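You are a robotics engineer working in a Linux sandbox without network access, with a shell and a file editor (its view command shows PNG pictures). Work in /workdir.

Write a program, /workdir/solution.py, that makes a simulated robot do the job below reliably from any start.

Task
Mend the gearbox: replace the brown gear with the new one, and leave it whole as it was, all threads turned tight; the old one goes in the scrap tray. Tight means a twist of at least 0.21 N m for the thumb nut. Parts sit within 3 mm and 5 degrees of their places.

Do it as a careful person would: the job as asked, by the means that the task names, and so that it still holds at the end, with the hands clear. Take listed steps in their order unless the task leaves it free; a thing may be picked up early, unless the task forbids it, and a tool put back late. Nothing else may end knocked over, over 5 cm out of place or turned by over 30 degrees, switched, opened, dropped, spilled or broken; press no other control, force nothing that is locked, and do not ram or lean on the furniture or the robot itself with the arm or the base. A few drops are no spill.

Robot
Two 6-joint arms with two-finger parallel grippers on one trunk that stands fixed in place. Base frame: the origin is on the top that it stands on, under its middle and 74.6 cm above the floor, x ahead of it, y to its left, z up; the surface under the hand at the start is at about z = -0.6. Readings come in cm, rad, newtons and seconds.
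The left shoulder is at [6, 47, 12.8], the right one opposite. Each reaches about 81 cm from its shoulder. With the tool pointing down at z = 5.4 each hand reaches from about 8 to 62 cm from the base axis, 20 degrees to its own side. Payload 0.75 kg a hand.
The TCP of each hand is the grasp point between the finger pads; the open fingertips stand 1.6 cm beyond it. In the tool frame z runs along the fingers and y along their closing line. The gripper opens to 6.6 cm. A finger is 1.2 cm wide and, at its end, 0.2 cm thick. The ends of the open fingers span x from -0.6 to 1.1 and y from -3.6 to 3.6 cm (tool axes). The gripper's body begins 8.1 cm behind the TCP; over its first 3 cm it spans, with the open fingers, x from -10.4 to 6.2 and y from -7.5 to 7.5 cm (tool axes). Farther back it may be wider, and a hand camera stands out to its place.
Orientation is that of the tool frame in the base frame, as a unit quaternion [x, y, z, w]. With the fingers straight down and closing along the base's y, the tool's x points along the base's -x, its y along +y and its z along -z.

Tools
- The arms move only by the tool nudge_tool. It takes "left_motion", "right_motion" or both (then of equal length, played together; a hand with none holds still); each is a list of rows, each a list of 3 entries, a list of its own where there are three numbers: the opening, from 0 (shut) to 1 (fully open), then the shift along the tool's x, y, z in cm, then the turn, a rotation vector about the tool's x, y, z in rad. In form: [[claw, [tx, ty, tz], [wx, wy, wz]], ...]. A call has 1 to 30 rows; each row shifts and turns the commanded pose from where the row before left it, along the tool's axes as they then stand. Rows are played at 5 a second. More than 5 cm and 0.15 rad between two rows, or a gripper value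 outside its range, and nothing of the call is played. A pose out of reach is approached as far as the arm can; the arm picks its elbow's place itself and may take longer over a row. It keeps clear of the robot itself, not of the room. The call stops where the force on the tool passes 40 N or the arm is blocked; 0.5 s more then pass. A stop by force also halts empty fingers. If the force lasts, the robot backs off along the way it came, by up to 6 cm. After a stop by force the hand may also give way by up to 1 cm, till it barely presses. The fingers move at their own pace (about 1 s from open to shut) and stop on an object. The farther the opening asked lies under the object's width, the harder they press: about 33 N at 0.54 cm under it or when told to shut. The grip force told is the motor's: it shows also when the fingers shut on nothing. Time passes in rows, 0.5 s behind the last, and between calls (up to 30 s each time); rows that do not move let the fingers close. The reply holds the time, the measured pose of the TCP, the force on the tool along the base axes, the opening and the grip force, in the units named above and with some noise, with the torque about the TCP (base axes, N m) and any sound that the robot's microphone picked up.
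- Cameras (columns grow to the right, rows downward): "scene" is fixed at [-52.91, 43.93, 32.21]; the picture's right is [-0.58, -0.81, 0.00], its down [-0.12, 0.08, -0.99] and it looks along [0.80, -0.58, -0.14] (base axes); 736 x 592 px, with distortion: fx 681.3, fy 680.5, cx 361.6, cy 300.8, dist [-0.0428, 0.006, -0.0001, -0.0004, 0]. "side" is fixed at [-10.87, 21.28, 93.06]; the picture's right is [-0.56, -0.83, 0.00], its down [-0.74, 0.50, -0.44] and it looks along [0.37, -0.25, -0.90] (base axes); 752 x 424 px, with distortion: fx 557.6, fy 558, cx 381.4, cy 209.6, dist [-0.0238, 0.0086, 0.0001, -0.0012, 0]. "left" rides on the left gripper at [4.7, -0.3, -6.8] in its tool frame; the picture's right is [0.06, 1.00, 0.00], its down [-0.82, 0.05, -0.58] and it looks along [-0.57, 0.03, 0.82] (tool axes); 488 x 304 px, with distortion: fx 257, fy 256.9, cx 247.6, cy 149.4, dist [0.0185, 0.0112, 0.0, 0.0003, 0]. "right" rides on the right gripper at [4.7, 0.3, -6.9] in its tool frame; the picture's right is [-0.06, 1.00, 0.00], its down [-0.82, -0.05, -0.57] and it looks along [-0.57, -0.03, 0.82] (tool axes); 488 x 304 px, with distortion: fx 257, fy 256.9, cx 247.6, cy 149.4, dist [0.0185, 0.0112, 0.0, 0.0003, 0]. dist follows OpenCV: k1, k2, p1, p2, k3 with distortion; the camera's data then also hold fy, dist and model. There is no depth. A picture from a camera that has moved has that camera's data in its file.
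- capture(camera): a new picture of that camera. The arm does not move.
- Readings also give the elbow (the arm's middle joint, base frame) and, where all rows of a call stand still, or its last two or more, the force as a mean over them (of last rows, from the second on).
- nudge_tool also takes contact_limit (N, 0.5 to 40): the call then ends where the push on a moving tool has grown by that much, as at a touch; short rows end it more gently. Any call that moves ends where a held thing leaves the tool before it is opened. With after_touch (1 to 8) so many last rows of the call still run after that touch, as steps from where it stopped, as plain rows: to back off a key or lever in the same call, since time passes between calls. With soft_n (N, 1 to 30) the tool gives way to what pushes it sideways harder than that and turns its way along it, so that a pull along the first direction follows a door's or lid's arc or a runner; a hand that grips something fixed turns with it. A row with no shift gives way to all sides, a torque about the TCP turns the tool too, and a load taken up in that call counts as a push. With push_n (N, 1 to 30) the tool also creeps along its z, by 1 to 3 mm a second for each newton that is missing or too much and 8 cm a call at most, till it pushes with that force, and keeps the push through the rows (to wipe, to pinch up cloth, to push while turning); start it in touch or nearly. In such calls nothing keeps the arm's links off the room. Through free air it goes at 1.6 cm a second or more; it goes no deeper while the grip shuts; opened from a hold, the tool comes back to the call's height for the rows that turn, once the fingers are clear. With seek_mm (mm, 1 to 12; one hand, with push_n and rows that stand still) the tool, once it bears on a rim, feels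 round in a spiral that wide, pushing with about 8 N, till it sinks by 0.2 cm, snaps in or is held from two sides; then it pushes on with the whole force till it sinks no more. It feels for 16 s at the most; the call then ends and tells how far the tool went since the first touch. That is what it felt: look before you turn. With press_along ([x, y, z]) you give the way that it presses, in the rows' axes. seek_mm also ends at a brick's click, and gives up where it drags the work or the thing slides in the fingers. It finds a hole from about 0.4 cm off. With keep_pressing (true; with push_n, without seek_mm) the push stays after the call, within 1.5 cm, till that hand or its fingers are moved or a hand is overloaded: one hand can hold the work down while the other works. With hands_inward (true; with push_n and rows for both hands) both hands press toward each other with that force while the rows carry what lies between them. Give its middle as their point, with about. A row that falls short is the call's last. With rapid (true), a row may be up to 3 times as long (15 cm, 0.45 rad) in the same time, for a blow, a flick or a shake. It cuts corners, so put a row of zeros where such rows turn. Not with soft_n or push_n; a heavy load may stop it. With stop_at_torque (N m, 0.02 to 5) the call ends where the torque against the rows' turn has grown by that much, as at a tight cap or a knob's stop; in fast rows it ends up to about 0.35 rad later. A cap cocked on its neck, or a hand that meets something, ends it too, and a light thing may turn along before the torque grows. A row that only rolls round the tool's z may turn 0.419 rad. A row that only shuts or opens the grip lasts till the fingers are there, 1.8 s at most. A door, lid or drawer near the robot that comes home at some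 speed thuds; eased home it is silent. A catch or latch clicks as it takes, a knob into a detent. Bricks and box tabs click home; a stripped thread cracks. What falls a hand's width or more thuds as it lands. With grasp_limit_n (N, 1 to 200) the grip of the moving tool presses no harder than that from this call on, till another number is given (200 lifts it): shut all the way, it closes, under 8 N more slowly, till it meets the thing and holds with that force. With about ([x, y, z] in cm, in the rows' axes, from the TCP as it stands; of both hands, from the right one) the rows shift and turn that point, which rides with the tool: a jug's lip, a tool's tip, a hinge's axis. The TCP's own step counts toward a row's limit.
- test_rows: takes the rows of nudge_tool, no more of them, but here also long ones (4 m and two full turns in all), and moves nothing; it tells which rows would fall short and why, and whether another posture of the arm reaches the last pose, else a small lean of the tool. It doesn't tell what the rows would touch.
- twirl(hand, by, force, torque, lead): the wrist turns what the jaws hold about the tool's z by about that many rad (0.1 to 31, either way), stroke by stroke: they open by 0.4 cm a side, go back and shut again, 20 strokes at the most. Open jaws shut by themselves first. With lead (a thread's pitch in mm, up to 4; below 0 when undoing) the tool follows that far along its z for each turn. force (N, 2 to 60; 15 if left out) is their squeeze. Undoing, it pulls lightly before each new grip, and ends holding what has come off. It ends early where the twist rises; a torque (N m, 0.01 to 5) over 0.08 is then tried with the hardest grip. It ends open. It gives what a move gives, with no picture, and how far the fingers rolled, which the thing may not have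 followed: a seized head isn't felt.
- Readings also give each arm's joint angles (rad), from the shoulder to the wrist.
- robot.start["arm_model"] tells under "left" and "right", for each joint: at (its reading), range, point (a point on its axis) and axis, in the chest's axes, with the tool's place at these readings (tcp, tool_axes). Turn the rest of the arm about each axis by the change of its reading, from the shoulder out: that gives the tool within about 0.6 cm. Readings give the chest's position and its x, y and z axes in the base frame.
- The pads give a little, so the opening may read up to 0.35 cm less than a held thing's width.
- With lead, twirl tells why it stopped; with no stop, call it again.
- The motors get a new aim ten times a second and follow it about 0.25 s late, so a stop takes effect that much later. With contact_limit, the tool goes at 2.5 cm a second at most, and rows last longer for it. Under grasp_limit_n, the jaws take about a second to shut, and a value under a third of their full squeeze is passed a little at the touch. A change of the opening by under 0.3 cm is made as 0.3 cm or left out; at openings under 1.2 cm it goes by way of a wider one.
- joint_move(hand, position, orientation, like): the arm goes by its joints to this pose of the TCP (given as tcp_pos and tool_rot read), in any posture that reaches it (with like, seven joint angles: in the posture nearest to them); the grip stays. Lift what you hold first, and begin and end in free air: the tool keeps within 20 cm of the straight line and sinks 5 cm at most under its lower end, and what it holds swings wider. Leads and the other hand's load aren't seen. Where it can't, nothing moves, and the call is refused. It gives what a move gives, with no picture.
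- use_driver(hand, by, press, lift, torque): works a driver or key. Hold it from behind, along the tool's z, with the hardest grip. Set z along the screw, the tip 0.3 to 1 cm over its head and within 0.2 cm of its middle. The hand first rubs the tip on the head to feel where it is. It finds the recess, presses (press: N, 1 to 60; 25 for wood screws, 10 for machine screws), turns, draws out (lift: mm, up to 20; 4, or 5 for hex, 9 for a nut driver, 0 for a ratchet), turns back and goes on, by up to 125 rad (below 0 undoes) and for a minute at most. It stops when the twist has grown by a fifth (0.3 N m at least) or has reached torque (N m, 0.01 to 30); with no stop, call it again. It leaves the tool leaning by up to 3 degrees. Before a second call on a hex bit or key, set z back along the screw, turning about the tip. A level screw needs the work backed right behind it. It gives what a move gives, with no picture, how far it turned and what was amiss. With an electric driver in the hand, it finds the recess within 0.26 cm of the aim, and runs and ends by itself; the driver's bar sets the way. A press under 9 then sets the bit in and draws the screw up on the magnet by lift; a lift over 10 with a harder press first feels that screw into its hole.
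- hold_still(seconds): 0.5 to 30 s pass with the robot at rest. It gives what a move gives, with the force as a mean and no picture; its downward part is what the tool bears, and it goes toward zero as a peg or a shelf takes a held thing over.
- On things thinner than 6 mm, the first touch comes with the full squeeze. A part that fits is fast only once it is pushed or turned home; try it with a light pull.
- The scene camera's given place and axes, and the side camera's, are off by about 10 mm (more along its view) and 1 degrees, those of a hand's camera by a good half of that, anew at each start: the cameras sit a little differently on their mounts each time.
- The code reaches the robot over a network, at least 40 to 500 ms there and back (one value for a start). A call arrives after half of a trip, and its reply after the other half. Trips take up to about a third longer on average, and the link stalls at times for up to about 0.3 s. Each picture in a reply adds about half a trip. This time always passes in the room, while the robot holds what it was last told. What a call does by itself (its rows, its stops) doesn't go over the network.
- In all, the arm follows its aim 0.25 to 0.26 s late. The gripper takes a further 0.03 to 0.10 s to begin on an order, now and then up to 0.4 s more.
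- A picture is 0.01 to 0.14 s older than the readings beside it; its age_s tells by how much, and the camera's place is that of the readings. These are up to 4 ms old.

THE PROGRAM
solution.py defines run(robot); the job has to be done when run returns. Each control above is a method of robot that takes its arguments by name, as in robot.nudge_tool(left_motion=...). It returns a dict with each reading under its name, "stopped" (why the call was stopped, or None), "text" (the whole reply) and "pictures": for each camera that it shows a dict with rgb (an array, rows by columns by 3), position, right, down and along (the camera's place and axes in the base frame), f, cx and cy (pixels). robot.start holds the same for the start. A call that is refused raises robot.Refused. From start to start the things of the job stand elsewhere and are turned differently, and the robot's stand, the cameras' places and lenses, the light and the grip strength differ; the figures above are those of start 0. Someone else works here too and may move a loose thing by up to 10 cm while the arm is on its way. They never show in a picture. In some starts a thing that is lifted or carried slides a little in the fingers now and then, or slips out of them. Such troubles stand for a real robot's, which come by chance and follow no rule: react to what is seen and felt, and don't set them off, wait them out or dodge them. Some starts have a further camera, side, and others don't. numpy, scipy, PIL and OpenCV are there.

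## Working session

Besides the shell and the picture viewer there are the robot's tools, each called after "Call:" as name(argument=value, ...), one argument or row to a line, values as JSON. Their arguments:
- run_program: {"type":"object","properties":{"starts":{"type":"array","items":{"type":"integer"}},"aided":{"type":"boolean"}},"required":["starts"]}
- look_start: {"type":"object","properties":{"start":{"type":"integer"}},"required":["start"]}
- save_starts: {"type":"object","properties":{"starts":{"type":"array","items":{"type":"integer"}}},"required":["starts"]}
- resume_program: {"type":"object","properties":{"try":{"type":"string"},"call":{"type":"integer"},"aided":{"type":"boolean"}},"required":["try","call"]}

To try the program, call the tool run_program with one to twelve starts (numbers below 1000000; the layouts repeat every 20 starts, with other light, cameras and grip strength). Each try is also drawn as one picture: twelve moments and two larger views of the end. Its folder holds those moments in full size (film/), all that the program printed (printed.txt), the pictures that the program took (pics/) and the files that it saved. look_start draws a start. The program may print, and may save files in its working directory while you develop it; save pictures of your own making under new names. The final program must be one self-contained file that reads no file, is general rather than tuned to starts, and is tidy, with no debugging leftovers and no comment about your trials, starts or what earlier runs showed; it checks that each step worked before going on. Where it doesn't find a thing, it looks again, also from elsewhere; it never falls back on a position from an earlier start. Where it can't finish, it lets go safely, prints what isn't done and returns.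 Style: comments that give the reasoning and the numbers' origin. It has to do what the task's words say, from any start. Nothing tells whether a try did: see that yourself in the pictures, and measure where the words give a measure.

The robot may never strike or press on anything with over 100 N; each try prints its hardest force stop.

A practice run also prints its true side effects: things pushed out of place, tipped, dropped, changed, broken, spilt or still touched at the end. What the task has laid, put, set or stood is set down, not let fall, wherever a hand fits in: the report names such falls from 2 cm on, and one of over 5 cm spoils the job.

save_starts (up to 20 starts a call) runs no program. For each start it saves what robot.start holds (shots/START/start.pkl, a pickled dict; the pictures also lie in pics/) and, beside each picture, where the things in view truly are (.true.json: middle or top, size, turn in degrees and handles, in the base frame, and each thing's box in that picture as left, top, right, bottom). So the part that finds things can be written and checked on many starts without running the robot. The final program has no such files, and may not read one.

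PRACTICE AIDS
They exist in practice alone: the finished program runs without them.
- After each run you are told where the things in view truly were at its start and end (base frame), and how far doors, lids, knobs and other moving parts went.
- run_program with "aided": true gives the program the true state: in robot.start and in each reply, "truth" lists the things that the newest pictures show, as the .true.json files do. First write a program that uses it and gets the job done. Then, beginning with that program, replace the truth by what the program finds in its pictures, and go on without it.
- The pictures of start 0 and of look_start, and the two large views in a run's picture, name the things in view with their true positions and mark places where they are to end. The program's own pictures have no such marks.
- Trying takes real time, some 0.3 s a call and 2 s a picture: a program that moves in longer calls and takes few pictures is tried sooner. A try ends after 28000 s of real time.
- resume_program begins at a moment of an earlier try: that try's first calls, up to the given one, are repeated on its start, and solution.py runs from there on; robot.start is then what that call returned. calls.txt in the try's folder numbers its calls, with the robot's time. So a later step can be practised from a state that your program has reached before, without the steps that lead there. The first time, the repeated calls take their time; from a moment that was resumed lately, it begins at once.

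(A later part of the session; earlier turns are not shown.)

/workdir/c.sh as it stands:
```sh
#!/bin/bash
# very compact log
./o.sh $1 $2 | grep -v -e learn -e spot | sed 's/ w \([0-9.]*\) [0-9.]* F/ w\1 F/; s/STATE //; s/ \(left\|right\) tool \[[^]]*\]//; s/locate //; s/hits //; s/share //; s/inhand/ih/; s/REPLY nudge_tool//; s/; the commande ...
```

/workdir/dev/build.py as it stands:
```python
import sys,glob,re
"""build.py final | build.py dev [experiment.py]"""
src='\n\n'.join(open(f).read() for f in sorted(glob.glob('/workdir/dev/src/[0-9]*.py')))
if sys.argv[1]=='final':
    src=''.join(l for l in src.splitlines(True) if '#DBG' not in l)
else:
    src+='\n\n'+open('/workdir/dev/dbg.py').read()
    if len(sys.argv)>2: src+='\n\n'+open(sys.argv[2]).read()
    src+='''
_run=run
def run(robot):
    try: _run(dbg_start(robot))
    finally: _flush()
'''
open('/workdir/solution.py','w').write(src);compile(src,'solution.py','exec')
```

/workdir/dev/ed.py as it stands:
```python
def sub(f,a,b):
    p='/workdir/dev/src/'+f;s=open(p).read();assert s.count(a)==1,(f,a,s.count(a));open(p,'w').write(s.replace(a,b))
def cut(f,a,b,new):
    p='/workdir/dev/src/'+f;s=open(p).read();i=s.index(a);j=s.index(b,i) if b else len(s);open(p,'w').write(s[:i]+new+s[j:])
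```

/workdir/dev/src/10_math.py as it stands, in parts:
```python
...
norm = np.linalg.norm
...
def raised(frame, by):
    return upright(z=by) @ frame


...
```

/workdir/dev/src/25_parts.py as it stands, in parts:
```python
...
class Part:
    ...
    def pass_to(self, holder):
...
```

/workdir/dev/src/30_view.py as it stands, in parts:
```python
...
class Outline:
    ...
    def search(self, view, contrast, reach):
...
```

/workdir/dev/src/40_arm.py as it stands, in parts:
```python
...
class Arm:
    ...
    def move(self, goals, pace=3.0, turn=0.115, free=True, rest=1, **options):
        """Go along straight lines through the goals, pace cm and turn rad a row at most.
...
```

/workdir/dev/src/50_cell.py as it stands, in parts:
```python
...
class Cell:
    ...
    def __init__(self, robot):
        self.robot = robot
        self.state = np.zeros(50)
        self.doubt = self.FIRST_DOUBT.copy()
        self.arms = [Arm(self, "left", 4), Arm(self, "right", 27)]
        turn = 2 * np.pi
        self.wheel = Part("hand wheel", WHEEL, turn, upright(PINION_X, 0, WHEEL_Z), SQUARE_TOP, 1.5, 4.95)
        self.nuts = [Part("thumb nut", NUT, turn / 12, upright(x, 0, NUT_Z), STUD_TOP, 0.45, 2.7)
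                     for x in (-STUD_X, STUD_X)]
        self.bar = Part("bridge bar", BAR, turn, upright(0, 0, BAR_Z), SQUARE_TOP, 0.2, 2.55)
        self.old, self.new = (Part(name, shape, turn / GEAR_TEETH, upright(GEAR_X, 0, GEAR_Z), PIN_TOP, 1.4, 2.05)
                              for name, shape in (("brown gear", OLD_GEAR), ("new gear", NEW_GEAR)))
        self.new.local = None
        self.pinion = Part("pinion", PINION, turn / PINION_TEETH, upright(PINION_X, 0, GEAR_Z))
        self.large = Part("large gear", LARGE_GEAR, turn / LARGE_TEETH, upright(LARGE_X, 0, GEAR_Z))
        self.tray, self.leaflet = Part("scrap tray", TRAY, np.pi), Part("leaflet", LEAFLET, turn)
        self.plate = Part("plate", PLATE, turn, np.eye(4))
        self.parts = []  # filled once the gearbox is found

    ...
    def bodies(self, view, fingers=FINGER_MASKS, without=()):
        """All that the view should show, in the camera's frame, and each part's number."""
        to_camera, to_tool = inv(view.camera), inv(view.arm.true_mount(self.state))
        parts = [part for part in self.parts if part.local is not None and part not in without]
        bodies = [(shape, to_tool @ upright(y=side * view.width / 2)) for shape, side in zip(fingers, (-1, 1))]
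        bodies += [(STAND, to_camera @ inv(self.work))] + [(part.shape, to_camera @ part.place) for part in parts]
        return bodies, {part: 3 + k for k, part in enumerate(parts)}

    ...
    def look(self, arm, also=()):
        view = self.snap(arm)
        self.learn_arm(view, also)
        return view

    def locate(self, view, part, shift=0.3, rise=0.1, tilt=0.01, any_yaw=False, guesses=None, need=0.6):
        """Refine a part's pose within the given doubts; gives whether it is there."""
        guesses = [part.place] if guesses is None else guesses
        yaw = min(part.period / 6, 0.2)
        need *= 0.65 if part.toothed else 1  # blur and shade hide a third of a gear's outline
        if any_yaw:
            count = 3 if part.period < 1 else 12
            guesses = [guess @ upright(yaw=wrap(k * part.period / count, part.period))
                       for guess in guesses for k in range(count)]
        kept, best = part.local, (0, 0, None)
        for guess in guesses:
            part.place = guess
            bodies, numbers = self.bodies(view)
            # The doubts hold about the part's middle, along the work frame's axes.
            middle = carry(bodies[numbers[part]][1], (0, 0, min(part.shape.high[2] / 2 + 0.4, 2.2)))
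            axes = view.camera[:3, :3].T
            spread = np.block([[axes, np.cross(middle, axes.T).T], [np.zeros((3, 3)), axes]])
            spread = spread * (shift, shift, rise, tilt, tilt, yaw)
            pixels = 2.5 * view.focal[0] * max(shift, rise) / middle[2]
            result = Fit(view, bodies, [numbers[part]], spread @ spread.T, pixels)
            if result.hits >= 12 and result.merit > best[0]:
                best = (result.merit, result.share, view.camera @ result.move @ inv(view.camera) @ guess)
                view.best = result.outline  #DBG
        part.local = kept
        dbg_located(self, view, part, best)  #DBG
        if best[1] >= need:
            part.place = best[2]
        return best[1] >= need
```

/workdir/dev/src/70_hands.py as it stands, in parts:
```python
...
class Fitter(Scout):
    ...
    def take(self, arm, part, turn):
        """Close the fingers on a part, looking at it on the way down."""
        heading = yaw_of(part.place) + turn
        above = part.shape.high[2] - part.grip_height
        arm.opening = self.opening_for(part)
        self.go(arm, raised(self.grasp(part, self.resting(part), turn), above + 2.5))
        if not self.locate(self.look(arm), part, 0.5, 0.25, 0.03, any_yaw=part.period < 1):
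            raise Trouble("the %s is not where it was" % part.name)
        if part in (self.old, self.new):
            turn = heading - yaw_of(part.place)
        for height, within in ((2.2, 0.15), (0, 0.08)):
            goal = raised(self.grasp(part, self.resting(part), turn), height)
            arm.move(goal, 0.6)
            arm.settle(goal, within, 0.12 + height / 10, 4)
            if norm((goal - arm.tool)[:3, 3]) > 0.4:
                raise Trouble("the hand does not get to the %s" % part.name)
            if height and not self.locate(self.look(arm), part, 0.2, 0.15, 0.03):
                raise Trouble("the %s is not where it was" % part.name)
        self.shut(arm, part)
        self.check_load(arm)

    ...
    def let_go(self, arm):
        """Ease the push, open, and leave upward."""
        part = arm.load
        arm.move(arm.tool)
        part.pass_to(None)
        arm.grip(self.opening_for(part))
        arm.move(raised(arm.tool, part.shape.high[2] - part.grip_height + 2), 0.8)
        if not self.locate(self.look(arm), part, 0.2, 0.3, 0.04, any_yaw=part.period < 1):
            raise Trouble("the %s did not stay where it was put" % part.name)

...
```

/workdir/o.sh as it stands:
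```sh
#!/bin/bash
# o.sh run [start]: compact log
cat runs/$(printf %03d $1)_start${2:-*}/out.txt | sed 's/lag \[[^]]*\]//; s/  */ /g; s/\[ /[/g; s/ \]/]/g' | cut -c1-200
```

View /workdir/v/s.png

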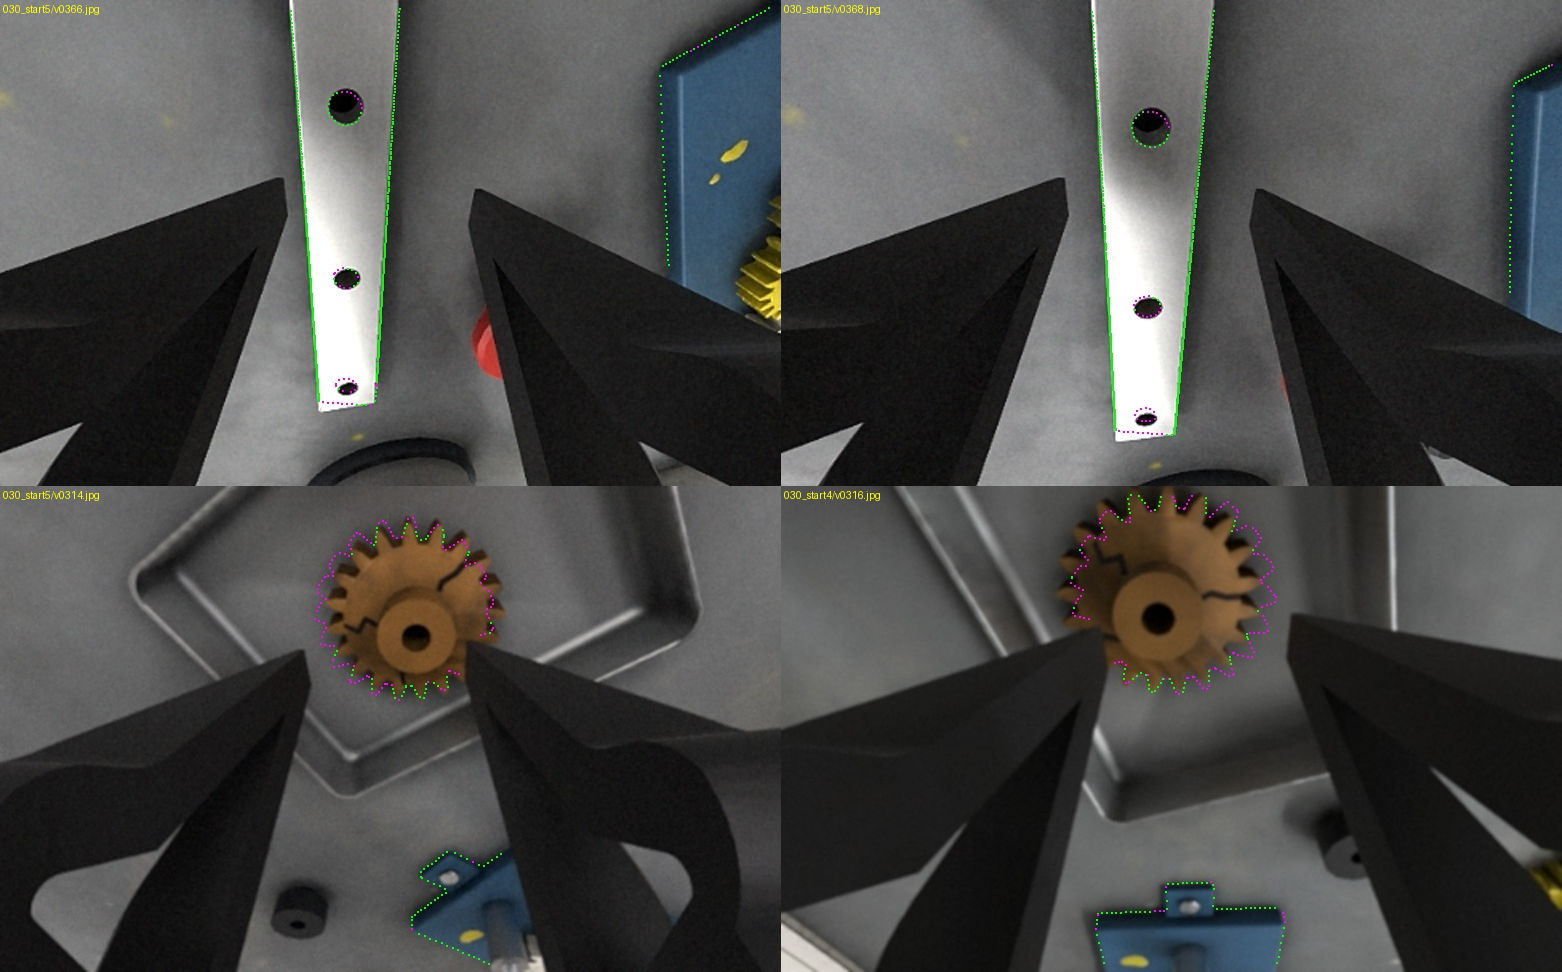

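```bash
cd /workdir/dev; cat > sl.py <<'E'
"""slides in the fingers, and lowest shares"""
import sys,glob,re,numpy as np
np.set_printoptions(precision=2,suppress=True,linewidth=200)
for f in sorted(glob.glob('/workdir/runs/%03d_*/out.txt'%int(sys.argv[1]))):
    last=None;low={}
    for l in open(f):
        if 'STATE shut' in l: last=None
        m=re.search(r'\[(\d+)\] locate (.*) hits (\d+) share ([\d.]+)',l)
        if not m: continue
        low[m[2]]=min(low.get(m[2],(9,0)),(float(m[4]),int(m[1])))
        h=re.search(r'inhand \[(.*)\]',l)
        if h:
            v=np.array(h[1].split(),float)
            if last is not None and (np.linalg.norm(v[:3]-last[:3])>.15 or abs(v[4]-last[4])>2.5): print('  ',f.split('/')[-2],m[1],m[2],last,v,m[4])
            last=v
    print(f.split('/')[-2],' '.join('%s %.2f@%d'%(k[:5],*v) for k,v in low.items()))
E
python3 sl.py 29; python3 sl.py 30
```

```text
029_start0 new g 0.58@359 hand  0.83@42 thumb 0.70@165 bridg 0.86@382 brown 0.58@284 pinio 0.65@365 large 0.87@367
029_start1 new g 0.68@35 hand  0.81@49 thumb 0.78@153 bridg 0.76@350 brown 0.72@263 pinio 0.74@320 large 0.86@322
029_start3 new g 0.45@359 hand  0.75@50 thumb 0.66@157 bridg 0.83@418 brown 0.54@279 pinio 0.68@350 large 0.80@369
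029_start4 new g 0.53@39
029_start5 new g 0.76@34 hand  0.92@46 thumb 0.21@184
029_start6 new g 0.67@363 hand  0.91@637 thumb 0.85@515 bridg 0.86@383 brown 0.70@288 pinio 0.70@324 large 0.85@371
   030_start10 354 bridge bar [-0.3  -0.01 -1.65 -0.37  0.19] [-0.32 -0.   -1.92 -0.24  1.27] 0.88
   030_start10 385 thumb nut [-0.31 -0.01 -1.89 22.62  0.94] [-0.29 -0.01 -2.27 22.38  0.38] 0.99
   030_start10 601 hand wheel [-0.28  0.   -2.94 -0.07  0.53] [-0.35  0.   -3.13 -0.15  2.44] 0.92
030_start10 new g 0.61@330 hand  0.86@49 thumb 0.79@167 bridg 0.87@349 brown 0.76@287 pinio 0.65@336 large 0.86@308
   030_start11 342 bridge bar [  -0.28    0.01   -1.66 -179.95    0.15] [  -0.26    0.01   -1.82 -179.95    1.05] 0.92
030_start11 new g 0.63@35 hand  0.77@51 thumb 0.80@562 bridg 0.92@342 brown 0.75@273 pinio 0.69@328 large 0.82@330
030_start12 new g 0.62@35 hand  0.81@45 thumb 0.76@606 bridg 0.87@391 brown 0.69@275 pinio 0.66@339 large 0.86@379
   030_start4 49 hand wheel [-0.31  0.01 -2.92 -0.24  0.37] [-0.45  0.   -3.3  -0.09  3.8 ] 0.97
030_start4 new g 0.58@35 hand  0.89@638 thumb 0.62@160 bridg 0.73@386 brown 0.26@316 pinio 0.77@325 large 0.89@366
   030_start5 440 bridge bar [-0.07 -0.   -1.91  0.61  1.11] [-0.32 -0.04 -1.88 -0.15  4.15] 0.86
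030_start5 new g 0.77@34 hand  0.90@696 thumb 0.66@158 bridg 0.86@262 brown 0.25@314 pinio 0.55@376 large 0.86@378
030_start7 new g 0.58@35 hand  0.83@42 thumb 0.66@366 bridg 0.84@347 brown 0.61@263 pinio 0.76@299 large 0.78@337
   030_start8 256 bridge bar [-0.34  0.   -1.72  0.16  0.52] [-0.33 -0.07 -1.71  0.18  4.79] 0.89
   030_start8 306 new gear [  -0.3     0.01   -2.86 -135.26    0.35] [  -0.33   -0.     -3.24 -138.95    0.56] 0.97
   030_start8 473 thumb nut [ -0.2    0.    -1.88 111.95   0.51] [ -0.23  -0.    -2.09 112.14   1.69] 0.98
030_start8 new g 0.74@35 hand  0.66@574 thumb 0.75@162 bridg 0.82@345 brown 0.69@276 pinio 0.60@327 large 0.80@329
030_start9 new g 0.71@35 hand  0.88@49 thumb 0.82@251 bridg 0.85@375 brown 0.67@286 pinio 0.66@320 large 0.89@355
```

```bash
cd /workdir/dev; python3 - <<'E'
from ed import *
sub('50_cell.py','''            # The doubts hold about the part's middle, along the work frame's axes.
''','''            # The doubts hold about the part's middle, along its axes.
''')
sub('50_cell.py','axes = view.camera[:3, :3].T','axes = bodies[numbers[part]][1][:3, :3]')
sub('50_cell.py','(shift, shift, rise, tilt, tilt, yaw)','(shift, shift, rise, roll, tilt, yaw)')
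sub('50_cell.py','''        need *= 0.65''','''        roll = 0.001 if part is self.bar else tilt  # glare widens the bar just as a roll would
        need *= 0.65''')
sub('50_cell.py','PIN_TOP, 1.4, 2.05)','PIN_TOP, 1.45, 2.05)')
sub('70_hands.py','''        arm.move(arm.tool)
        part.pass_to(None)''','''        arm.move(raised(arm.tool, 0.06))
        part.pass_to(None)''')
sub('70_hands.py','''        if not self.locate(self.look(arm), part, 0.2, 0.3, 0.04, any_yaw=part.period < 1):
''','''        view = self.look(arm)
        if not any(self.locate(view, part, shift, 0.3, 0.04, any_yaw=part.period < 1) for shift in (0.2, 0.6)):
''')
sub('70_hands.py','arm.move(goal, 0.6)','arm.move(goal, 0.5, contact_limit=25)')
E
python3 build.py dev
```

```text
(no output)
```

Call:
run_program(
  starts=[13,14,15,16,17,18,19,22,25,21],
  aided=true,
)

```text
start 13: the program ran to its end; ended at 1417 s after 614 calls; force stops 0; side effects: none; picture: runs/031_start13/film.png
truly, at the start (base frame, cm): brass pinion middle [13.5, 5.2, 3.2], turned -60.0 degrees; large gear middle [18.5, -3.6, 1.7], turned -60.0 degrees; new gear middle [25.0, -23.6, 0.3], turned 103.0 degrees; bridge bar middle [16.2, 0.4, 3.6], turned -60.0 degrees; hand wheel middle [13.5, 5.2, 6.9], turned -60.0 degrees; thumb nut middle [10.8, 9.7, 4.9], turned -60.0 degrees; thumb nut middle [21.6, -8.9, 4.9], turned -60.0 degrees; brown gear middle [15.5, 1.7, 1.7], turned -60.0 degrees; scrap top [37.6, -19.9, -0.5], turned -58.0 degrees; leaflet middle [44.1, 9.0, 12.4], turned -66.0 degrees; scrap tray middle [37.6, -19.9, 0.4], turned -58.0 degrees; oil can middle [75.0, -23.2, 8.4], turned -48.0 degrees
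truly, at the end (base frame, cm): brass pinion middle [13.4, 5.2, 3.2], turned -60.0 degrees; large gear middle [18.5, -3.6, 1.7], turned -60.0 degrees; new gear middle [15.5, 1.7, 1.7], turned 102.0 degrees; bridge bar middle [16.2, 0.5, 3.6], turned -60.0 degrees; hand wheel middle [13.4, 5.2, 6.9], turned -60.0 degrees; thumb nut middle [10.8, 9.7, 4.9], turned -122.0 degrees; thumb nut middle [21.6, -8.9, 4.9], turned -121.0 degrees; brown gear middle [37.3, -19.6, 0.7], turned 123.0 degrees; scrap top [37.6, -19.9, -0.5], turned -58.0 degrees; scrap tray middle [37.6, -19.9, 0.4], turned -58.0 degrees; leaflet middle [44.1, 9.0, 12.4], turned -66.0 degrees
thumb nut tightened to 0.65 N m
thumb nut tightened to 0.44 N m
done

start 14: the program ran to its end; ended at 1570 s after 621 calls; force stops 0; side effects: none; picture: runs/031_start14/film.png
truly, at the start (base frame, cm): brass pinion middle [15.9, -1.1, 3.3], turned -84.0 degrees; large gear middle [17.0, -11.2, 1.9], turned -84.0 degrees; new gear middle [9.5, -29.7, 0.5], turned -52.0 degrees; bridge bar middle [16.5, -6.6, 3.7], turned -84.0 degrees; hand wheel middle [15.9, -1.1, 7.1], turned -84.0 degrees; thumb nut middle [15.3, 4.1, 5.1], turned -84.0 degrees; thumb nut middle [17.7, -17.3, 5.1], turned -84.0 degrees; brown gear middle [16.3, -5.2, 1.9], turned -84.0 degrees; scrap top [23.3, -30.4, -0.3], turned -76.0 degrees; scrap tray middle [23.3, -30.4, 0.5], turned -76.0 degrees; oil can middle [60.8, -51.9, 8.6], turned -72.0 degrees; leaflet middle [49.0, 9.4, 12.5], turned -77.0 degrees
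truly, at the end (base frame, cm): brass pinion middle [15.9, -1.2, 3.3], turned -85.0 degrees; large gear middle [17.0, -11.2, 1.9], turned -84.0 degrees; new gear middle [16.3, -5.2, 1.9], turned -48.0 degrees; bridge bar middle [16.4, -6.6, 3.7], turned -84.0 degrees; hand wheel middle [15.9, -1.2, 7.1], turned -84.0 degrees; thumb nut middle [15.3, 4.1, 5.1], turned 153.0 degrees; thumb nut middle [17.7, -17.3, 5.1], turned 162.0 degrees; brown gear middle [23.4, -30.6, 0.9], turned -79.0 degrees; scrap top [23.3, -30.4, -0.3], turned -76.0 degrees; scrap tray middle [23.3, -30.4, 0.5], turned -76.0 degrees
thumb nut tightened to 0.43 N m
thumb nut tightened to 0.50 N m
done

start 15: the program crashed; ended at 860 s after 380 calls; force stops 0; side effects: gd nut1 is still touched; picture: runs/031_start15/film.png
truly, at the start (base frame, cm): brass pinion middle [18.9, 6.7, 3.2], turned -76.0 degrees; large gear middle [21.4, -3.0, 1.7], turned -76.0 degrees; new gear middle [10.9, -20.6, 0.3], turned 154.0 degrees; bridge bar middle [20.2, 1.4, 3.6], turned -76.0 degrees; hand wheel middle [18.9, 6.7, 6.9], turned -76.0 degrees; thumb nut middle [17.6, 11.9, 4.9], turned -76.0 degrees; thumb nut middle [22.9, -9.0, 4.9], turned -76.0 degrees; brown gear middle [19.9, 2.8, 1.7], turned -76.0 degrees; scrap top [29.7, -26.0, -0.5], turned 145.0 degrees; scrap tray middle [29.7, -26.0, 0.4], turned 145.0 degrees; leaflet middle [47.8, 16.7, 12.4], turned -80.0 degrees
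truly, at the end (base frame, cm): brass pinion middle [18.9, 6.7, 3.2], turned -76.0 degrees; large gear middle [21.4, -3.0, 1.7], turned -76.0 degrees; new gear middle [19.9, 2.8, 1.7], turned 32.0 degrees; bridge bar middle [20.2, 1.5, 3.6], turned -76.0 degrees; hand wheel middle [30.2, 10.4, 1.7], turned -136.0 degrees; thumb nut middle [15.1, 21.9, 0.0], turned 44.0 degrees; thumb nut middle [22.9, -9.0, 5.6], turned -44.0 degrees; brown gear middle [30.5, -25.9, 0.7], turned -90.0 degrees; scrap top [29.7, -26.0, -0.5], turned 145.0 degrees; scrap tray middle [29.7, -26.0, 0.4], turned 145.0 degrees; leaflet middle [47.8, 16.7, 12.4], turned -80.0 degrees
Traceback (most recent call last):
  File "solution.py", line 1854, in run
    try: _run(dbg_start(robot))
         ~~~~^^^^^^^^^^^^^^^^^^
  File "solution.py", line 1762, in run
    job.mend()
    ~~~~~~~~^^
  File "solution.py", line 1754, in mend
    self.persist(step, part)
    ~~~~~~~~~~~~^^^^^^^^^^^^
  File "solution.py", line 1740, in persist
    return step(part)
  File "solution.py", line 1710, in tighten
    twist = self.run_down(arm, nut)
  File "solution.py", line 1542, in run_down
    stopped = self.swing(arm, nut, heading, heading - step, **({} if gently else {"stop_at_torque": 0.13}))
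  File "solution.py", line 1475, in swing
    stopped = arm.move(way, free=not arm.load, **options)
  File "solution.py", line 726, in move
    stopped = self.play_rows(commands, rest, **options)
  File "solution.py", line 688, in play_rows
    stopped = self.cell.call("nudge_tool", **{self.side + "_motion": rows[first:first + 30]}, **options)["stopped"]
              ~~~~~~~~~~~~~~^^^^^^^^^^^^^^^^^^^^^^^^^^^^^^^^^^^^^^^^^^^^^^^^^^^^^^^^^^^^^^^^^^^^^^^^^^^^
  File "solution.py", line 816, in call
    reply = getattr(self.robot, name)(**arguments)
  File "/workdir/dev/rec.py", line 11, in call
    try: r=getattr(s._r,name)(**k)
           ~~~~~~~~~~~~~~~~~~^^^^^
Refused: row 1 steps farther than a row can; nothing moved

start 16: the program ran to its end; ended at 1640 s after 634 calls; force stops 1, the hardest at 40 N; side effects: none; picture: runs/031_start16/film.png
truly, at the start (base frame, cm): brass pinion middle [23.4, 7.4, 3.3], turned -80.0 degrees; large gear middle [25.2, -2.6, 1.8], turned -80.0 degrees; new gear middle [38.6, -8.2, 0.4], turned -161.0 degrees; bridge bar middle [24.4, 2.0, 3.7], turned -80.0 degrees; hand wheel middle [23.4, 7.4, 7.0], turned -80.0 degrees; thumb nut middle [22.5, 12.6, 5.0], turned -80.0 degrees; thumb nut middle [26.3, -8.7, 5.0], turned -80.0 degrees; brown gear middle [24.1, 3.4, 1.8], turned -80.0 degrees; scrap top [36.9, -21.4, -0.4], turned -81.0 degrees; scrap tray middle [36.9, -21.4, 0.5], turned -81.0 degrees; leaflet middle [58.1, 8.5, 12.5], turned -73.0 degrees
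truly, at the end (base frame, cm): brass pinion middle [23.4, 7.4, 3.3], turned -81.0 degrees; large gear middle [25.2, -2.6, 1.8], turned -80.0 degrees; new gear middle [24.1, 3.4, 1.8], turned -25.0 degrees; bridge bar middle [24.4, 1.9, 3.7], turned -80.0 degrees; hand wheel middle [23.4, 7.3, 7.0], turned -80.0 degrees; thumb nut middle [22.5, 12.6, 5.0], turned 159.0 degrees; thumb nut middle [26.3, -8.7, 5.0], turned -136.0 degrees; brown gear middle [36.8, -21.1, 0.8], turned -80.0 degrees; scrap top [37.0, -21.4, -0.4], turned -81.0 degrees; scrap tray middle [37.0, -21.4, 0.5], turned -81.0 degrees
trying again: the right arm stopped: stopped in row 1 (right hand): the force on the tool passed its limit at 40 N (the readings are from after the stop); the commanded pose is now the measured one
thumb nut tightened to 0.53 N m
thumb nut tightened to 0.48 N m
done

start 17: the program ran to its end; ended at 1539 s after 627 calls; force stops 0; side effects: none; picture: runs/031_start17/film.png
truly, at the start (base frame, cm): brass pinion middle [19.5, 0.0, 3.1], turned -77.0 degrees; large gear middle [21.8, -9.8, 1.6], turned -77.0 degrees; new gear middle [17.7, -28.4, 0.2], turned -59.0 degrees; bridge bar middle [20.8, -5.4, 3.5], turned -77.0 degrees; hand wheel middle [19.5, 0.0, 6.8], turned -77.0 degrees; thumb nut middle [18.4, 5.2, 4.8], turned -77.0 degrees; thumb nut middle [23.1, -15.9, 4.8], turned -77.0 degrees; brown gear middle [20.4, -3.9, 1.6], turned -77.0 degrees; scrap top [40.3, -29.3, -0.6], turned -75.0 degrees; scrap tray middle [40.3, -29.3, 0.3], turned -75.0 degrees; oil can middle [69.8, -45.5, 8.3], turned -65.0 degrees; leaflet middle [40.0, 6.1, 12.3], turned -76.0 degrees
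truly, at the end (base frame, cm): brass pinion middle [19.5, 0.0, 3.1], turned -78.0 degrees; large gear middle [21.8, -9.8, 1.6], turned -77.0 degrees; new gear middle [20.4, -3.9, 1.6], turned -59.0 degrees; bridge bar middle [20.8, -5.3, 3.5], turned -77.0 degrees; hand wheel middle [19.5, 0.0, 6.8], turned -77.0 degrees; thumb nut middle [18.4, 5.2, 4.8], turned 144.0 degrees; thumb nut middle [23.1, -15.9, 4.8], turned -151.0 degrees; brown gear middle [39.9, -29.5, 0.6], turned -45.0 degrees; scrap top [40.3, -29.3, -0.6], turned -75.0 degrees; scrap tray middle [40.3, -29.3, 0.3], turned -75.0 degrees; leaflet middle [40.0, 6.1, 12.3], turned -76.0 degrees
trying again: the bridge bar is not where it was
thumb nut tightened to 0.56 N m
thumb nut tightened to 0.48 N m
done

start 18: the program crashed; ended at 1030 s after 418 calls; force stops 0; side effects: gd nut1 is still touched; picture: runs/031_start18/film.png
truly, at the start (base frame, cm): brass pinion middle [9.4, 10.0, 3.4], turned -84.0 degrees; large gear middle [10.6, 0.0, 2.0], turned -84.0 degrees; new gear middle [1.4, -20.2, 0.6], turned 86.0 degrees; bridge bar middle [10.1, 4.5, 3.8], turned -84.0 degrees; hand wheel middle [9.4, 10.0, 7.2], turned -84.0 degrees; thumb nut middle [8.8, 15.3, 5.2], turned -84.0 degrees; thumb nut middle [11.3, -6.2, 5.2], turned -84.0 degrees; brown gear middle [9.9, 6.0, 2.0], turned -84.0 degrees; scrap top [21.1, -22.8, -0.2], turned -52.0 degrees; scrap tray middle [21.1, -22.8, 0.6], turned -52.0 degrees; leaflet middle [42.4, 20.3, 12.7], turned -86.0 degrees; oil can middle [54.5, -40.7, 8.7], turned -72.0 degrees
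truly, at the end (base frame, cm): brass pinion middle [9.4, 10.0, 3.4], turned -116.0 degrees; large gear middle [10.6, -0.1, 2.0], turned -98.0 degrees; new gear middle [9.9, 6.0, 2.0], turned 116.0 degrees; bridge bar middle [10.1, 4.5, 3.8], turned -83.0 degrees; hand wheel middle [21.2, 12.0, 2.0], turned -143.0 degrees; thumb nut middle [7.7, 25.3, 0.2], turned 96.0 degrees; thumb nut middle [11.3, -6.2, 5.9], turned 149.0 degrees; brown gear middle [21.0, -22.3, 1.0], turned 39.0 degrees; scrap top [21.1, -22.8, -0.2], turned -52.0 degrees; scrap tray middle [21.1, -22.8, 0.6], turned -52.0 degrees; leaflet middle [42.4, 20.3, 12.7], turned -86.0 degrees
trying again: the new gear does not sit in its place
Traceback (most recent call last):
  File "solution.py", line 1854, in run
    try: _run(dbg_start(robot))
         ~~~~^^^^^^^^^^^^^^^^^^
  File "solution.py", line 1762, in run
    job.mend()
    ~~~~~~~~^^
  File "solution.py", line 1754, in mend
    self.persist(step, part)
    ~~~~~~~~~~~~^^^^^^^^^^^^
  File "solution.py", line 1740, in persist
    return step(part)
  File "solution.py", line 1709, in tighten
    self.start_thread(arm, nut)
    ~~~~~~~~~~~~~~~~~^^^^^^^^^^
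  File "solution.py", line 1524, in start_thread
    if nut.near_seat(0.95) and not self.pull(arm, nut):
                                   ~~~~~~~~~^^^^^^^^^^
  File "solution.py", line 1493, in pull
    arm.move(raised(tool, by), 0.25, free=False, rest=2)
    ~~~~~~~~^^^^^^^^^^^^^^^^^^^^^^^^^^^^^^^^^^^^^^^^^^^^
  File "solution.py", line 726, in move
    stopped = self.play_rows(commands, rest, **options)
  File "solution.py", line 688, in play_rows
    stopped = self.cell.call("nudge_tool", **{self.side + "_motion": rows[first:first + 30]}, **options)["stopped"]
              ~~~~~~~~~~~~~~^^^^^^^^^^^^^^^^^^^^^^^^^^^^^^^^^^^^^^^^^^^^^^^^^^^^^^^^^^^^^^^^^^^^^^^^^^^^
  File "solution.py", line 816, in call
    reply = getattr(self.robot, name)(**arguments)
  File "/workdir/dev/rec.py", line 11, in call
    try: r=getattr(s._r,name)(**k)
           ~~~~~~~~~~~~~~~~~~^^^^^
Refused: row 1 steps farther than a row can; nothing moved

start 19: the program ran to its end; ended at 1435 s after 639 calls; force stops 0; side effects: none; picture: runs/031_start19/film.png
truly, at the start (base frame, cm): brass pinion middle [21.3, -1.0, 3.6], turned -88.0 degrees; large gear middle [21.7, -11.1, 2.1], turned -88.0 degrees; new gear middle [2.3, -29.6, 0.7], turned -122.0 degrees; bridge bar middle [21.5, -6.5, 4.0], turned -88.0 degrees; hand wheel middle [21.3, -1.0, 7.3], turned -88.0 degrees; thumb nut middle [21.1, 4.3, 5.3], turned -88.0 degrees; thumb nut middle [21.9, -17.3, 5.3], turned -88.0 degrees; brown gear middle [21.5, -5.1, 2.1], turned -88.0 degrees; scrap top [26.2, -33.5, -0.1], turned 46.0 degrees; scrap tray middle [26.2, -33.5, 0.8], turned 46.0 degrees; leaflet middle [48.2, -11.7, 12.8], turned -92.0 degrees
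truly, at the end (base frame, cm): brass pinion middle [21.3, -1.1, 3.6], turned -87.0 degrees; large gear middle [21.7, -11.1, 2.1], turned -88.0 degrees; new gear middle [21.5, -5.1, 2.1], turned 127.0 degrees; bridge bar middle [21.6, -6.6, 4.0], turned -88.0 degrees; hand wheel middle [21.3, -1.1, 7.3], turned -88.0 degrees; thumb nut middle [21.1, 4.3, 5.3], turned 149.0 degrees; thumb nut middle [21.9, -17.3, 5.3], turned 142.0 degrees; brown gear middle [26.0, -33.5, 1.1], turned -105.0 degrees; scrap top [26.3, -33.5, -0.1], turned 46.0 degrees; scrap tray middle [26.3, -33.5, 0.8], turned 46.0 degrees; leaflet middle [48.2, -11.7, 12.8], turned -92.0 degrees
trying again: the bridge bar is not where it was
thumb nut tightened to 0.44 N m
thumb nut tightened to 0.49 N m
done

start 22: the program ran to its end; ended at 1578 s after 642 calls; force stops 0; side effects: none; picture: runs/031_start22/film.png
truly, at the start (base frame, cm): brass pinion middle [32.4, 20.0, 3.9], turned -85.0 degrees; large gear middle [33.4, 9.9, 2.5], turned -85.0 degrees; new gear middle [12.8, -6.1, 1.1], turned -29.0 degrees; bridge bar middle [32.9, 14.5, 4.3], turned -85.0 degrees; hand wheel middle [32.4, 20.0, 7.7], turned -85.0 degrees; thumb nut middle [32.0, 25.2, 5.6], turned -85.0 degrees; thumb nut middle [33.9, 3.7, 5.6], turned -85.0 degrees; brown gear middle [32.8, 15.9, 2.5], turned -85.0 degrees; scrap top [44.8, -15.7, 0.3], turned 70.0 degrees; scrap tray middle [44.8, -15.7, 1.1], turned 70.0 degrees; leaflet middle [57.7, 27.6, 13.1], turned -75.0 degrees
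truly, at the end (base frame, cm): brass pinion middle [32.5, 19.9, 3.9], turned -86.0 degrees; large gear middle [33.4, 9.9, 2.5], turned -85.0 degrees; new gear middle [32.8, 15.9, 2.5], turned -157.0 degrees; bridge bar middle [32.9, 14.5, 4.3], turned -85.0 degrees; hand wheel middle [32.5, 20.0, 7.7], turned -84.0 degrees; thumb nut middle [32.0, 25.2, 5.6], turned -163.0 degrees; thumb nut middle [33.9, 3.7, 5.7], turned -171.0 degrees; brown gear middle [44.8, -17.6, 1.5], turned 98.0 degrees; scrap top [44.8, -15.7, 0.3], turned 70.0 degrees; scrap tray middle [44.8, -15.7, 1.1], turned 70.0 degrees; leaflet middle [57.7, 27.6, 13.1], turned -75.0 degrees
trying again: the bridge bar slipped out of the fingers
thumb nut tightened to 0.47 N m
thumb nut tightened to 0.46 N m
done

start 25: the program crashed; ended at 1249 s after 517 calls; force stops 1, the hardest at 44 N; side effects: gd nut0 is still touched; picture: runs/031_start25/film.png
truly, at the start (base frame, cm): brass pinion middle [22.9, 12.5, 3.7], turned -86.0 degrees; large gear middle [23.6, 2.4, 2.3], turned -86.0 degrees; new gear middle [8.8, 0.9, 0.9], turned -169.0 degrees; bridge bar middle [23.3, 7.0, 4.1], turned -86.0 degrees; hand wheel middle [22.9, 12.4, 7.5], turned -86.0 degrees; thumb nut middle [22.5, 17.7, 5.5], turned -86.0 degrees; thumb nut middle [24.1, -3.8, 5.5], turned -86.0 degrees; brown gear middle [23.2, 8.4, 2.3], turned -86.0 degrees; scrap top [14.4, -18.6, 0.1], turned -16.0 degrees; leaflet middle [43.8, 20.6, 12.9], turned -80.0 degrees; scrap tray middle [14.4, -18.6, 0.9], turned -16.0 degrees
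truly, at the end (base frame, cm): brass pinion middle [22.9, 12.4, 3.7], turned -86.0 degrees; large gear middle [23.6, 2.4, 2.3], turned -86.0 degrees; new gear middle [23.2, 8.4, 2.3], turned 147.0 degrees; bridge bar middle [23.3, 7.0, 4.1], turned -86.0 degrees; hand wheel middle [11.0, 12.2, 2.3], turned -26.0 degrees; thumb nut middle [22.5, 17.7, 6.2], turned -101.0 degrees; thumb nut middle [24.1, -3.8, 5.5], turned 175.0 degrees; brown gear middle [14.7, -18.1, 1.3], turned 72.0 degrees; scrap top [14.4, -18.6, 0.1], turned -16.0 degrees; leaflet middle [43.8, 20.6, 12.9], turned -80.0 degrees; scrap tray middle [14.4, -18.6, 0.9], turned -16.0 degrees
trying again: the thumb nut slipped out of the fingers
thumb nut tightened to 0.47 N m
trying again: the thumb nut does not sit well in the fingers
trying again: the left arm stopped: stopped in row 7 (left hand): the force on the tool changed by as much as was asked; the commanded pose now lies on the row's line, as far along as the tool got
trying again: the left arm stopped: stopped in row 6 (left hand): the force on the tool changed by as much as was asked; the commanded pose now lies on the row's line, as far along as the tool got
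trying again: the left arm stopped: stopped in row 6 (left hand): the force on the tool changed by as much as was asked; the commanded pose now lies on the row's line, as far along as the tool got
trying again: the left arm stopped: stopped in row 6 (left hand): the force on the tool changed by as much as was asked; the commanded pose now lies on the row's line, as far along as the tool got
trying again: the left arm stopped: stopped in row 6 (left hand): the force on the tool changed by as much as was asked; the commanded pose now lies on the row's line, as far along as the tool got
not done: too much trouble with the thumb nut
Traceback (most recent call last):
  File "solution.py", line 1854, in run
    try: _run(dbg_start(robot))
         ~~~~^^^^^^^^^^^^^^^^^^
  File "solution.py", line 1767, in run
    job.withdraw(arm)
    ~~~~~~~~~~~~^^^^^
  File "solution.py", line 1123, in withdraw
    arm.move(self.route(arm, inv(self.work) @ upright(21, 37 * arm.outward, self.HIGH) @ DOWN))
    ~~~~~~~~^^^^^^^^^^^^^^^^^^^^^^^^^^^^^^^^^^^^^^^^^^^^^^^^^^^^^^^^^^^^^^^^^^^^^^^^^^^^^^^^^^^
  File "solution.py", line 726, in move
    stopped = self.play_rows(commands, rest, **options)
  File "solution.py", line 695, in play_rows
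    raise Trouble("the %s arm stopped: %s" % (self.side, stopped))
<run_path>.Trouble: the left arm stopped: stopped in row 5 (left hand): the force on the tool passed its limit at 44 N (the readings are from after the stop); the commanded pose is now the measured one

start 21: the program ran to its end; ended at 1595 s after 614 calls; force stops 0; side effects: none; picture: runs/031_start21/film.png
truly, at the start (base frame, cm): brass pinion middle [10.7, 2.2, 3.1], turned -91.0 degrees; large gear middle [10.5, -7.9, 1.6], turned -91.0 degrees; new gear middle [20.9, -14.7, 0.2], turned -25.0 degrees; bridge bar middle [10.6, -3.3, 3.5], turned -91.0 degrees; hand wheel middle [10.7, 2.2, 6.8], turned -91.0 degrees; thumb nut middle [10.7, 7.5, 4.8], turned -91.0 degrees; thumb nut middle [10.5, -14.1, 4.8], turned -91.0 degrees; brown gear middle [10.6, -1.9, 1.6], turned -91.0 degrees; scrap top [3.2, -27.9, -0.6], turned -173.0 degrees; scrap tray middle [3.2, -27.9, 0.3], turned -173.0 degrees; oil can middle [48.9, -53.8, 8.3], turned -79.0 degrees
truly, at the end (base frame, cm): brass pinion middle [10.7, 2.2, 3.1], turned -93.0 degrees; large gear middle [10.5, -7.9, 1.6], turned -91.0 degrees; new gear middle [10.6, -1.9, 1.6], turned 143.0 degrees; bridge bar middle [10.6, -3.3, 3.5], turned -91.0 degrees; hand wheel middle [10.7, 2.2, 6.8], turned -92.0 degrees; thumb nut middle [10.7, 7.5, 4.8], turned 145.0 degrees; thumb nut middle [10.5, -14.1, 4.8], turned 164.0 degrees; brown gear middle [3.5, -27.6, 0.6], turned 37.0 degrees; scrap top [3.2, -27.9, -0.6], turned -173.0 degrees; scrap tray middle [3.2, -27.9, 0.3], turned -173.0 degrees; oil can middle [48.9, -53.8, 8.3], turned -79.0 degrees; leaflet middle [43.9, 7.6, 12.3], turned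 -92.0 degrees
thumb nut tightened to 0.57 N m
thumb nut tightened to 0.42 N m
done
```

```bash
cd /workdir; sed -i 's/grep -v -e learn -e spot/grep -v -e learn -e spot -e "{.stops so far"/' c.sh; echo S15; ./o.sh 31 15 | grep -v learn | tail -6; echo S18;  ./o.sh 31 18 | grep -v learn| tail -5; ./c.sh 31 18 | grep -B16 -A22 TROUBLE | cut -c1-150; echo S16;  ./c.sh 31 16 | grep -B9 -A2 TROUBLE | cut -c1-150
```

```text
S15
[375] locate thumb nut hits 84 share 0.99 [10.79 -0.03 5.61 45.06 0.57] true [10.75 0.01 5.58 45.77 0.] inhand [-0.24 -0.02 -1.87 67.05 1.75]
[376] STATE pull right tool [11.05 -0.12 7.47 -22. 1.21] w 2.66 33.0 F [1.3 1.9 -19.] T [0.12 -0.3 0.03] part [10.78 -0.04 5.61 45.06 0.57] true [10.75 0.01 5.58 45.77 0.]
[377] STATE pull right tool [11.06 -0.11 7.48 -22. 1.21] w 2.66 33.3 F [-0.7 -1.7 -10.2] T [-0.08 -0.03 -0.03] part [10.79 -0.04 5.62 45.06 0.57] true [10.75 0.01 5.58 45.77 0.]
[378] STATE twist 0.02 right tool [11.06 -0.13 7.47 -25.91 1.69] w 2.66 32.9 F [2.6 5.7 -0.2] T [-0.34 -0.02 0.12] part [10.78 -0.03 5.61 41.15 0.1] true [10.75 0.01 5.58 41.77 0.]
[379] REPLY nudge_tool 859.6 {'right hand out of reach, approached as far as the arm can': 'row 3 (row 3: joint 6 at its end (1 is at the shoulder); short by 0.2 cm and 0.087 rad)'}
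[379] STATE twist 0.03 right tool [11.02 -0.16 7.48 -35.63 1.79] w 2.66 31.9 F [0.3 4.7 -3.5] T [-0.29 -0.49 0.13] part [10.76 -0.02 5.62 31.43 0.2] true [10.75 0.01 5.58 31.77 0.]
S18
[413] STATE lined up right tool [11.13 -0.27 8.14 -38.61 0.22] w 2.67 33.3 F [0.5 5.7 -1.] T [0.02 -0.03 -0.02] part [10.84 -0.04 6.26 -60.15 0.41] true [10.82 -0.01 6.32 -60.63 0.]
[414] STATE on stud right tool [11.17 -0.29 7.53 -37.91 0.45] w 2.67 33.1 F [2.2 0.6 5.8] T [-0.15 0.06 -0.06] part [10.87 -0.05 5.65 -59.46 0.21] true [10.82 -0.01 5.72 -59.63 0.]
[415] REPLY nudge_tool 1027.7 {'right hand out of reach, approached as far as the arm can': "row 12 (row 12: the arm would meet the robot's body; short by 0.0 cm and 0.087 rad)"}
[416] REPLY nudge_tool 1028.7 {'right hand out of reach, approached as far as the arm can': "row 1 (row 1: the arm would meet the robot's body; short by 0.1 cm and 0.105 rad)"}
[417] locate thumb nut hits 59 share 0.95 [10.8 -0.01 5.6 -127.2 0.66] true [10.82 -0.01 5.72 -127.63 0.] inhand [-0.42 -0. -1.86 -21.47 1.19]
[306] settle 5 [-0.01 0.05 0.1] [0.04 0. -0.52]
[307] new gear 118 0.95 [-1.46 -0.05 4.98 16.09 0.39] true [-1.46 0.01 4.92 178.37 0.] ih [-0.37 0.01 -2.83 -135.62 0.46]
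[307] settle 0 [0.02 0.04 0.07] [0.29 0.26 -0.25]
[307] lined up w1.98 F [0.2 5.3 -2.2] T [-0.08 0.02 -0.09] part [-1.46 -0.05 4.98 16.09 0.39] true [-1.46 0.01 4.92 178.37 0.]
[308] lower 0 w1.98 F [-0.2 8.4 1.2] T [-0.06 0.02 0.05] part [-1.5 -0. 4.67 15.95 0.28] true [-1.46 0.01 4.52 177.37 0.]
[309] lower 0 w1.98 F [1.1 1.4 1.8] T [-0.12 0.02 0.04] part [-1.47 0. 4.11 16.01 0.13] true [-1.46 0.01 4.02 177.37 0.]
[310] lower 0 w1.98 F [-0.5 0.9 1.3] T [-0.09 0.03 0.07] part [-1.44 0.01 3.56 15.86 0.01] true [-1.46 0.01 3.42 177.37 0.]
[311] lower 0 w1.98 F [-1. 0.8 1.] T [-0.08 0.04 0.06] part [-1.44 -0.01 3.14 15.82 0.13] true [-1.46 0.01 3.02 177.37 0.]
[312] lower 0 w1.95 F [0.1 1.9 2.2] T [-0.08 0.03 0.05] part [-1.4 -0.03 2.69 15.77 0.13] true [-1.37 -0. 2.52 177.37 0.]
[313] lower 0 w1.95 F [-0.6 0.9 1.8] T [-0.05 0.01 0.02] part [-1.42 -0.03 2.26 15.84 0.13] true [-1.37 -0. 2.12 177.37 0.]
[314] lower 0 w1.95 F [-0.2 1.4 1.9] T [-0.09 0.06 0.06] part [-1.41 -0.02 1.71 15.79 0.13] true [-1.37 -0. 1.62 177.37 0.]
[315] lower 0 w1.95 F [-0.2 -0.4 6.4] T [-0.21 0.03 -0.04] part [-1.44 -0.04 1.52 15.94 0.13] true [-1.46 0.01 1.42 177.37 0.]
[317]  847.4 {'the right tool went since the first touch': [0.0, -0.05, 0.0]}
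[317] lower 1 w1.95 F [-1.8 12.6 8.4] T [-0.2 -0.01 -0.06] part [-1.44 -0.05 1.48 17.07 1.79] true [-1.46 0.01 1.32 176.37 1.]
[318] new gear 80 0.82 [-1.45 -0.03 1.5 14.68 1.62] true [-1.46 0.01 1.32 176.37 1.] ih [-0.38 0.02 -2.81 -137.93 0.6]
[322] new gear 100 0.86 [-1.4 -0.02 2.22 20.84 1.08] true [-1.46 0.01 2.02 -158.63 1.]
[322] TROUBLE the new gear does not sit in its place [-1.46 0.01 2.02 -158.63 1.]
[322] CHECKPOINT t322
[327] new gear 60 0.58 [-1.43 0. 1.57 19.07 0.68] true [-1.37 -0. 1.42 -160.63 0.]
[329] pinion 30 0.60 [-5.54 0.09 1.4 -0.62 0.45] true [-5.5 -0.03 1.42 -32.63 0.]
[331] large gear 139 0.77 [4.57 0.04 1.37 -1.56 0.19] true [4.68 -0. 1.42 -14.63 0.]
[331] plan new gear left 1.412 315.0 True
[333] new gear 91 0.67 [-1.45 -0.01 1.44 18.88 0.36] true [-1.37 -0. 1.42 -160.63 0.]
[334] settle 0 [-0.04 0.13 0.05] [-0.07 0. 0.31]
[335] new gear 87 0.66 [-1.45 -0.02 1.43 18.91 0.39] true [-1.37 -0. 1.42 -160.63 0.]
[339] settle 3 [0.01 -0.03 0.04] [0.3 0.34 -0.08]
[340] shut w2.07 F [-2.1 6. 0.] T [-0.08 0.08 0.03] part [-1.45 -0.02 1.43 18.91 0.39] true [-1.46 0.01 1.42 -160.63 0.]
[341] new gear 59 0.62 [-1.46 0.03 1.42 19.01 0.28] true [-1.46 0.01 1.42 -160.63 0.] ih [-0.31 0.03 -2.89 44.51 0.75]
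[342] lifted w2.07 F [-0.1 0.7 -3.7] T [-0.08 0.01 0.02] part [-1.56 -0. 6.36 18.77 0.69] true [-1.46 0.01 6.32 -160.63 1.]
[344] new gear 119 0.94 [-1.45 0.04 6.43 19.25 0.36] true [-1.35 0.1 6.42 -160.63 0.] ih [-0.3 0.02 -2.9 44.57 0.93]
[349] settle 5 [0.18 -0.04 0.09] [0.16 -0.42 -0.05]
[350] new gear 118 0.95 [-1.65 0.02 4.95 19.34 0.45] true [-1.56 0.02 4.92 -160.63 0.] ih [-0.3 0.02 -2.9 44.55 0.81]
[351] settle 1 [-0.03 0.02 -0.06] [0.18 -0.15 0.04]
[351] lined up w2.07 F [-0.9 5.2 -0.4] T [-0.09 -0.06 0.05] part [-1.42 -0.03 5.11 19.24 0.23] true [-1.37 -0. 5.02 -160.63 0.]
[352] lower 0 w2.07 F [-0.2 -0.1 8.] T [0.24 0.07 -0.04] part [-1.29 -0.09 4.68 18.92 0.42] true [-1.28 -0.12 4.62 -160.63 0.]
[353] lower 0 w2.07 F [-0.8 0.2 15.] T [0.32 0.02 0.08] part [-1.16 -0.13 4.66 18.91 0.99] true [-1.18 -0.13 4.62 -160.63 1.]
[355]  921.7 {'stopped': 'stopped in row 3 (left hand): it sank and bears again, or is held from two sides
[355] lower 1 w2.07 F [1.1 -0.9 1.7] T [0.05 0.01 0.01] part [-1.41 -0.03 1.44 18.95 1.59] true [-1.37 -0. 1.42 -160.63 1.]
[356] new gear 55 0.63 [-1.48 0.01 1.44 18.94 0.67] true [-1.37 -0. 1.42 -160.63 1.] ih [-0.39 0.01 -2.87 44.45 2.55]
S16
[390] lined up w2.67 F [0. 1.4 1.6] T [-0.05 0.06 -0.07] part [10.81 0.02 6.32 -43.91 0.12] true [10.82 -0.09 6.08 -44.12 0.]
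[391] on stud w2.67 F [-0.7 -0.5 13.] T [-0.16 0.14 -0.09] part [10.8 0.07 5.86 -44.18 0.11] true [10.83 0.01 5.68 -44.12 0.]
[393]  987.9 {'the right tool went since the first touch': [0.02, -0.04, -0.06]}
[393] sought w2.68 F [-6. 0.2 6.1] T [-0.08 -0.05 0.03] part [10.75 0.09 5.81 -41.69 1.73] true [10.83 0.01 5.68 -42.12 0.]
[396] thumb nut 82 0.97 [10.78 -0.01 5.66 45.44 0.57] true [10.83 0.01 5.58 44.88 0.] ih [-0.3 0.01 -1.87 22.84 1.05]
[397] pull w2.67 F [-4.6 1.7 -12.4] T [0.32 -0.36 -0.03] part [10.78 -0.03 5.67 45.45 0.64] true [10.83 0.01 5.58 44.88 0.]
[398] pull w2.67 F [-2.4 6.6 3.4] T [-0.05 0.02 0.08] part [10.78 -0.02 5.67 45.28 0.57] true [10.83 0.01 5.58 44.88 0.]
[405] settle 4 [-0.77 -0.19 0.79] [0.66 1.6 0.26]
[406]  1023.4 {'stopped': 'stopped in row 1 (right hand): the force on the tool passed its limit at 40 N (the readings are from after the stop)
[406] TROUBLE the right arm stopped: stopped in row 1 (right hand): the force on the tool passed its limit at 40 N (the readings are from after the st
[406] CHECKPOINT t406
[411] thumb nut 49 0.82 [10.82 0.03 5.73 54.6 1.69] true [10.83 0.01 5.68 -155.12 0.]
```

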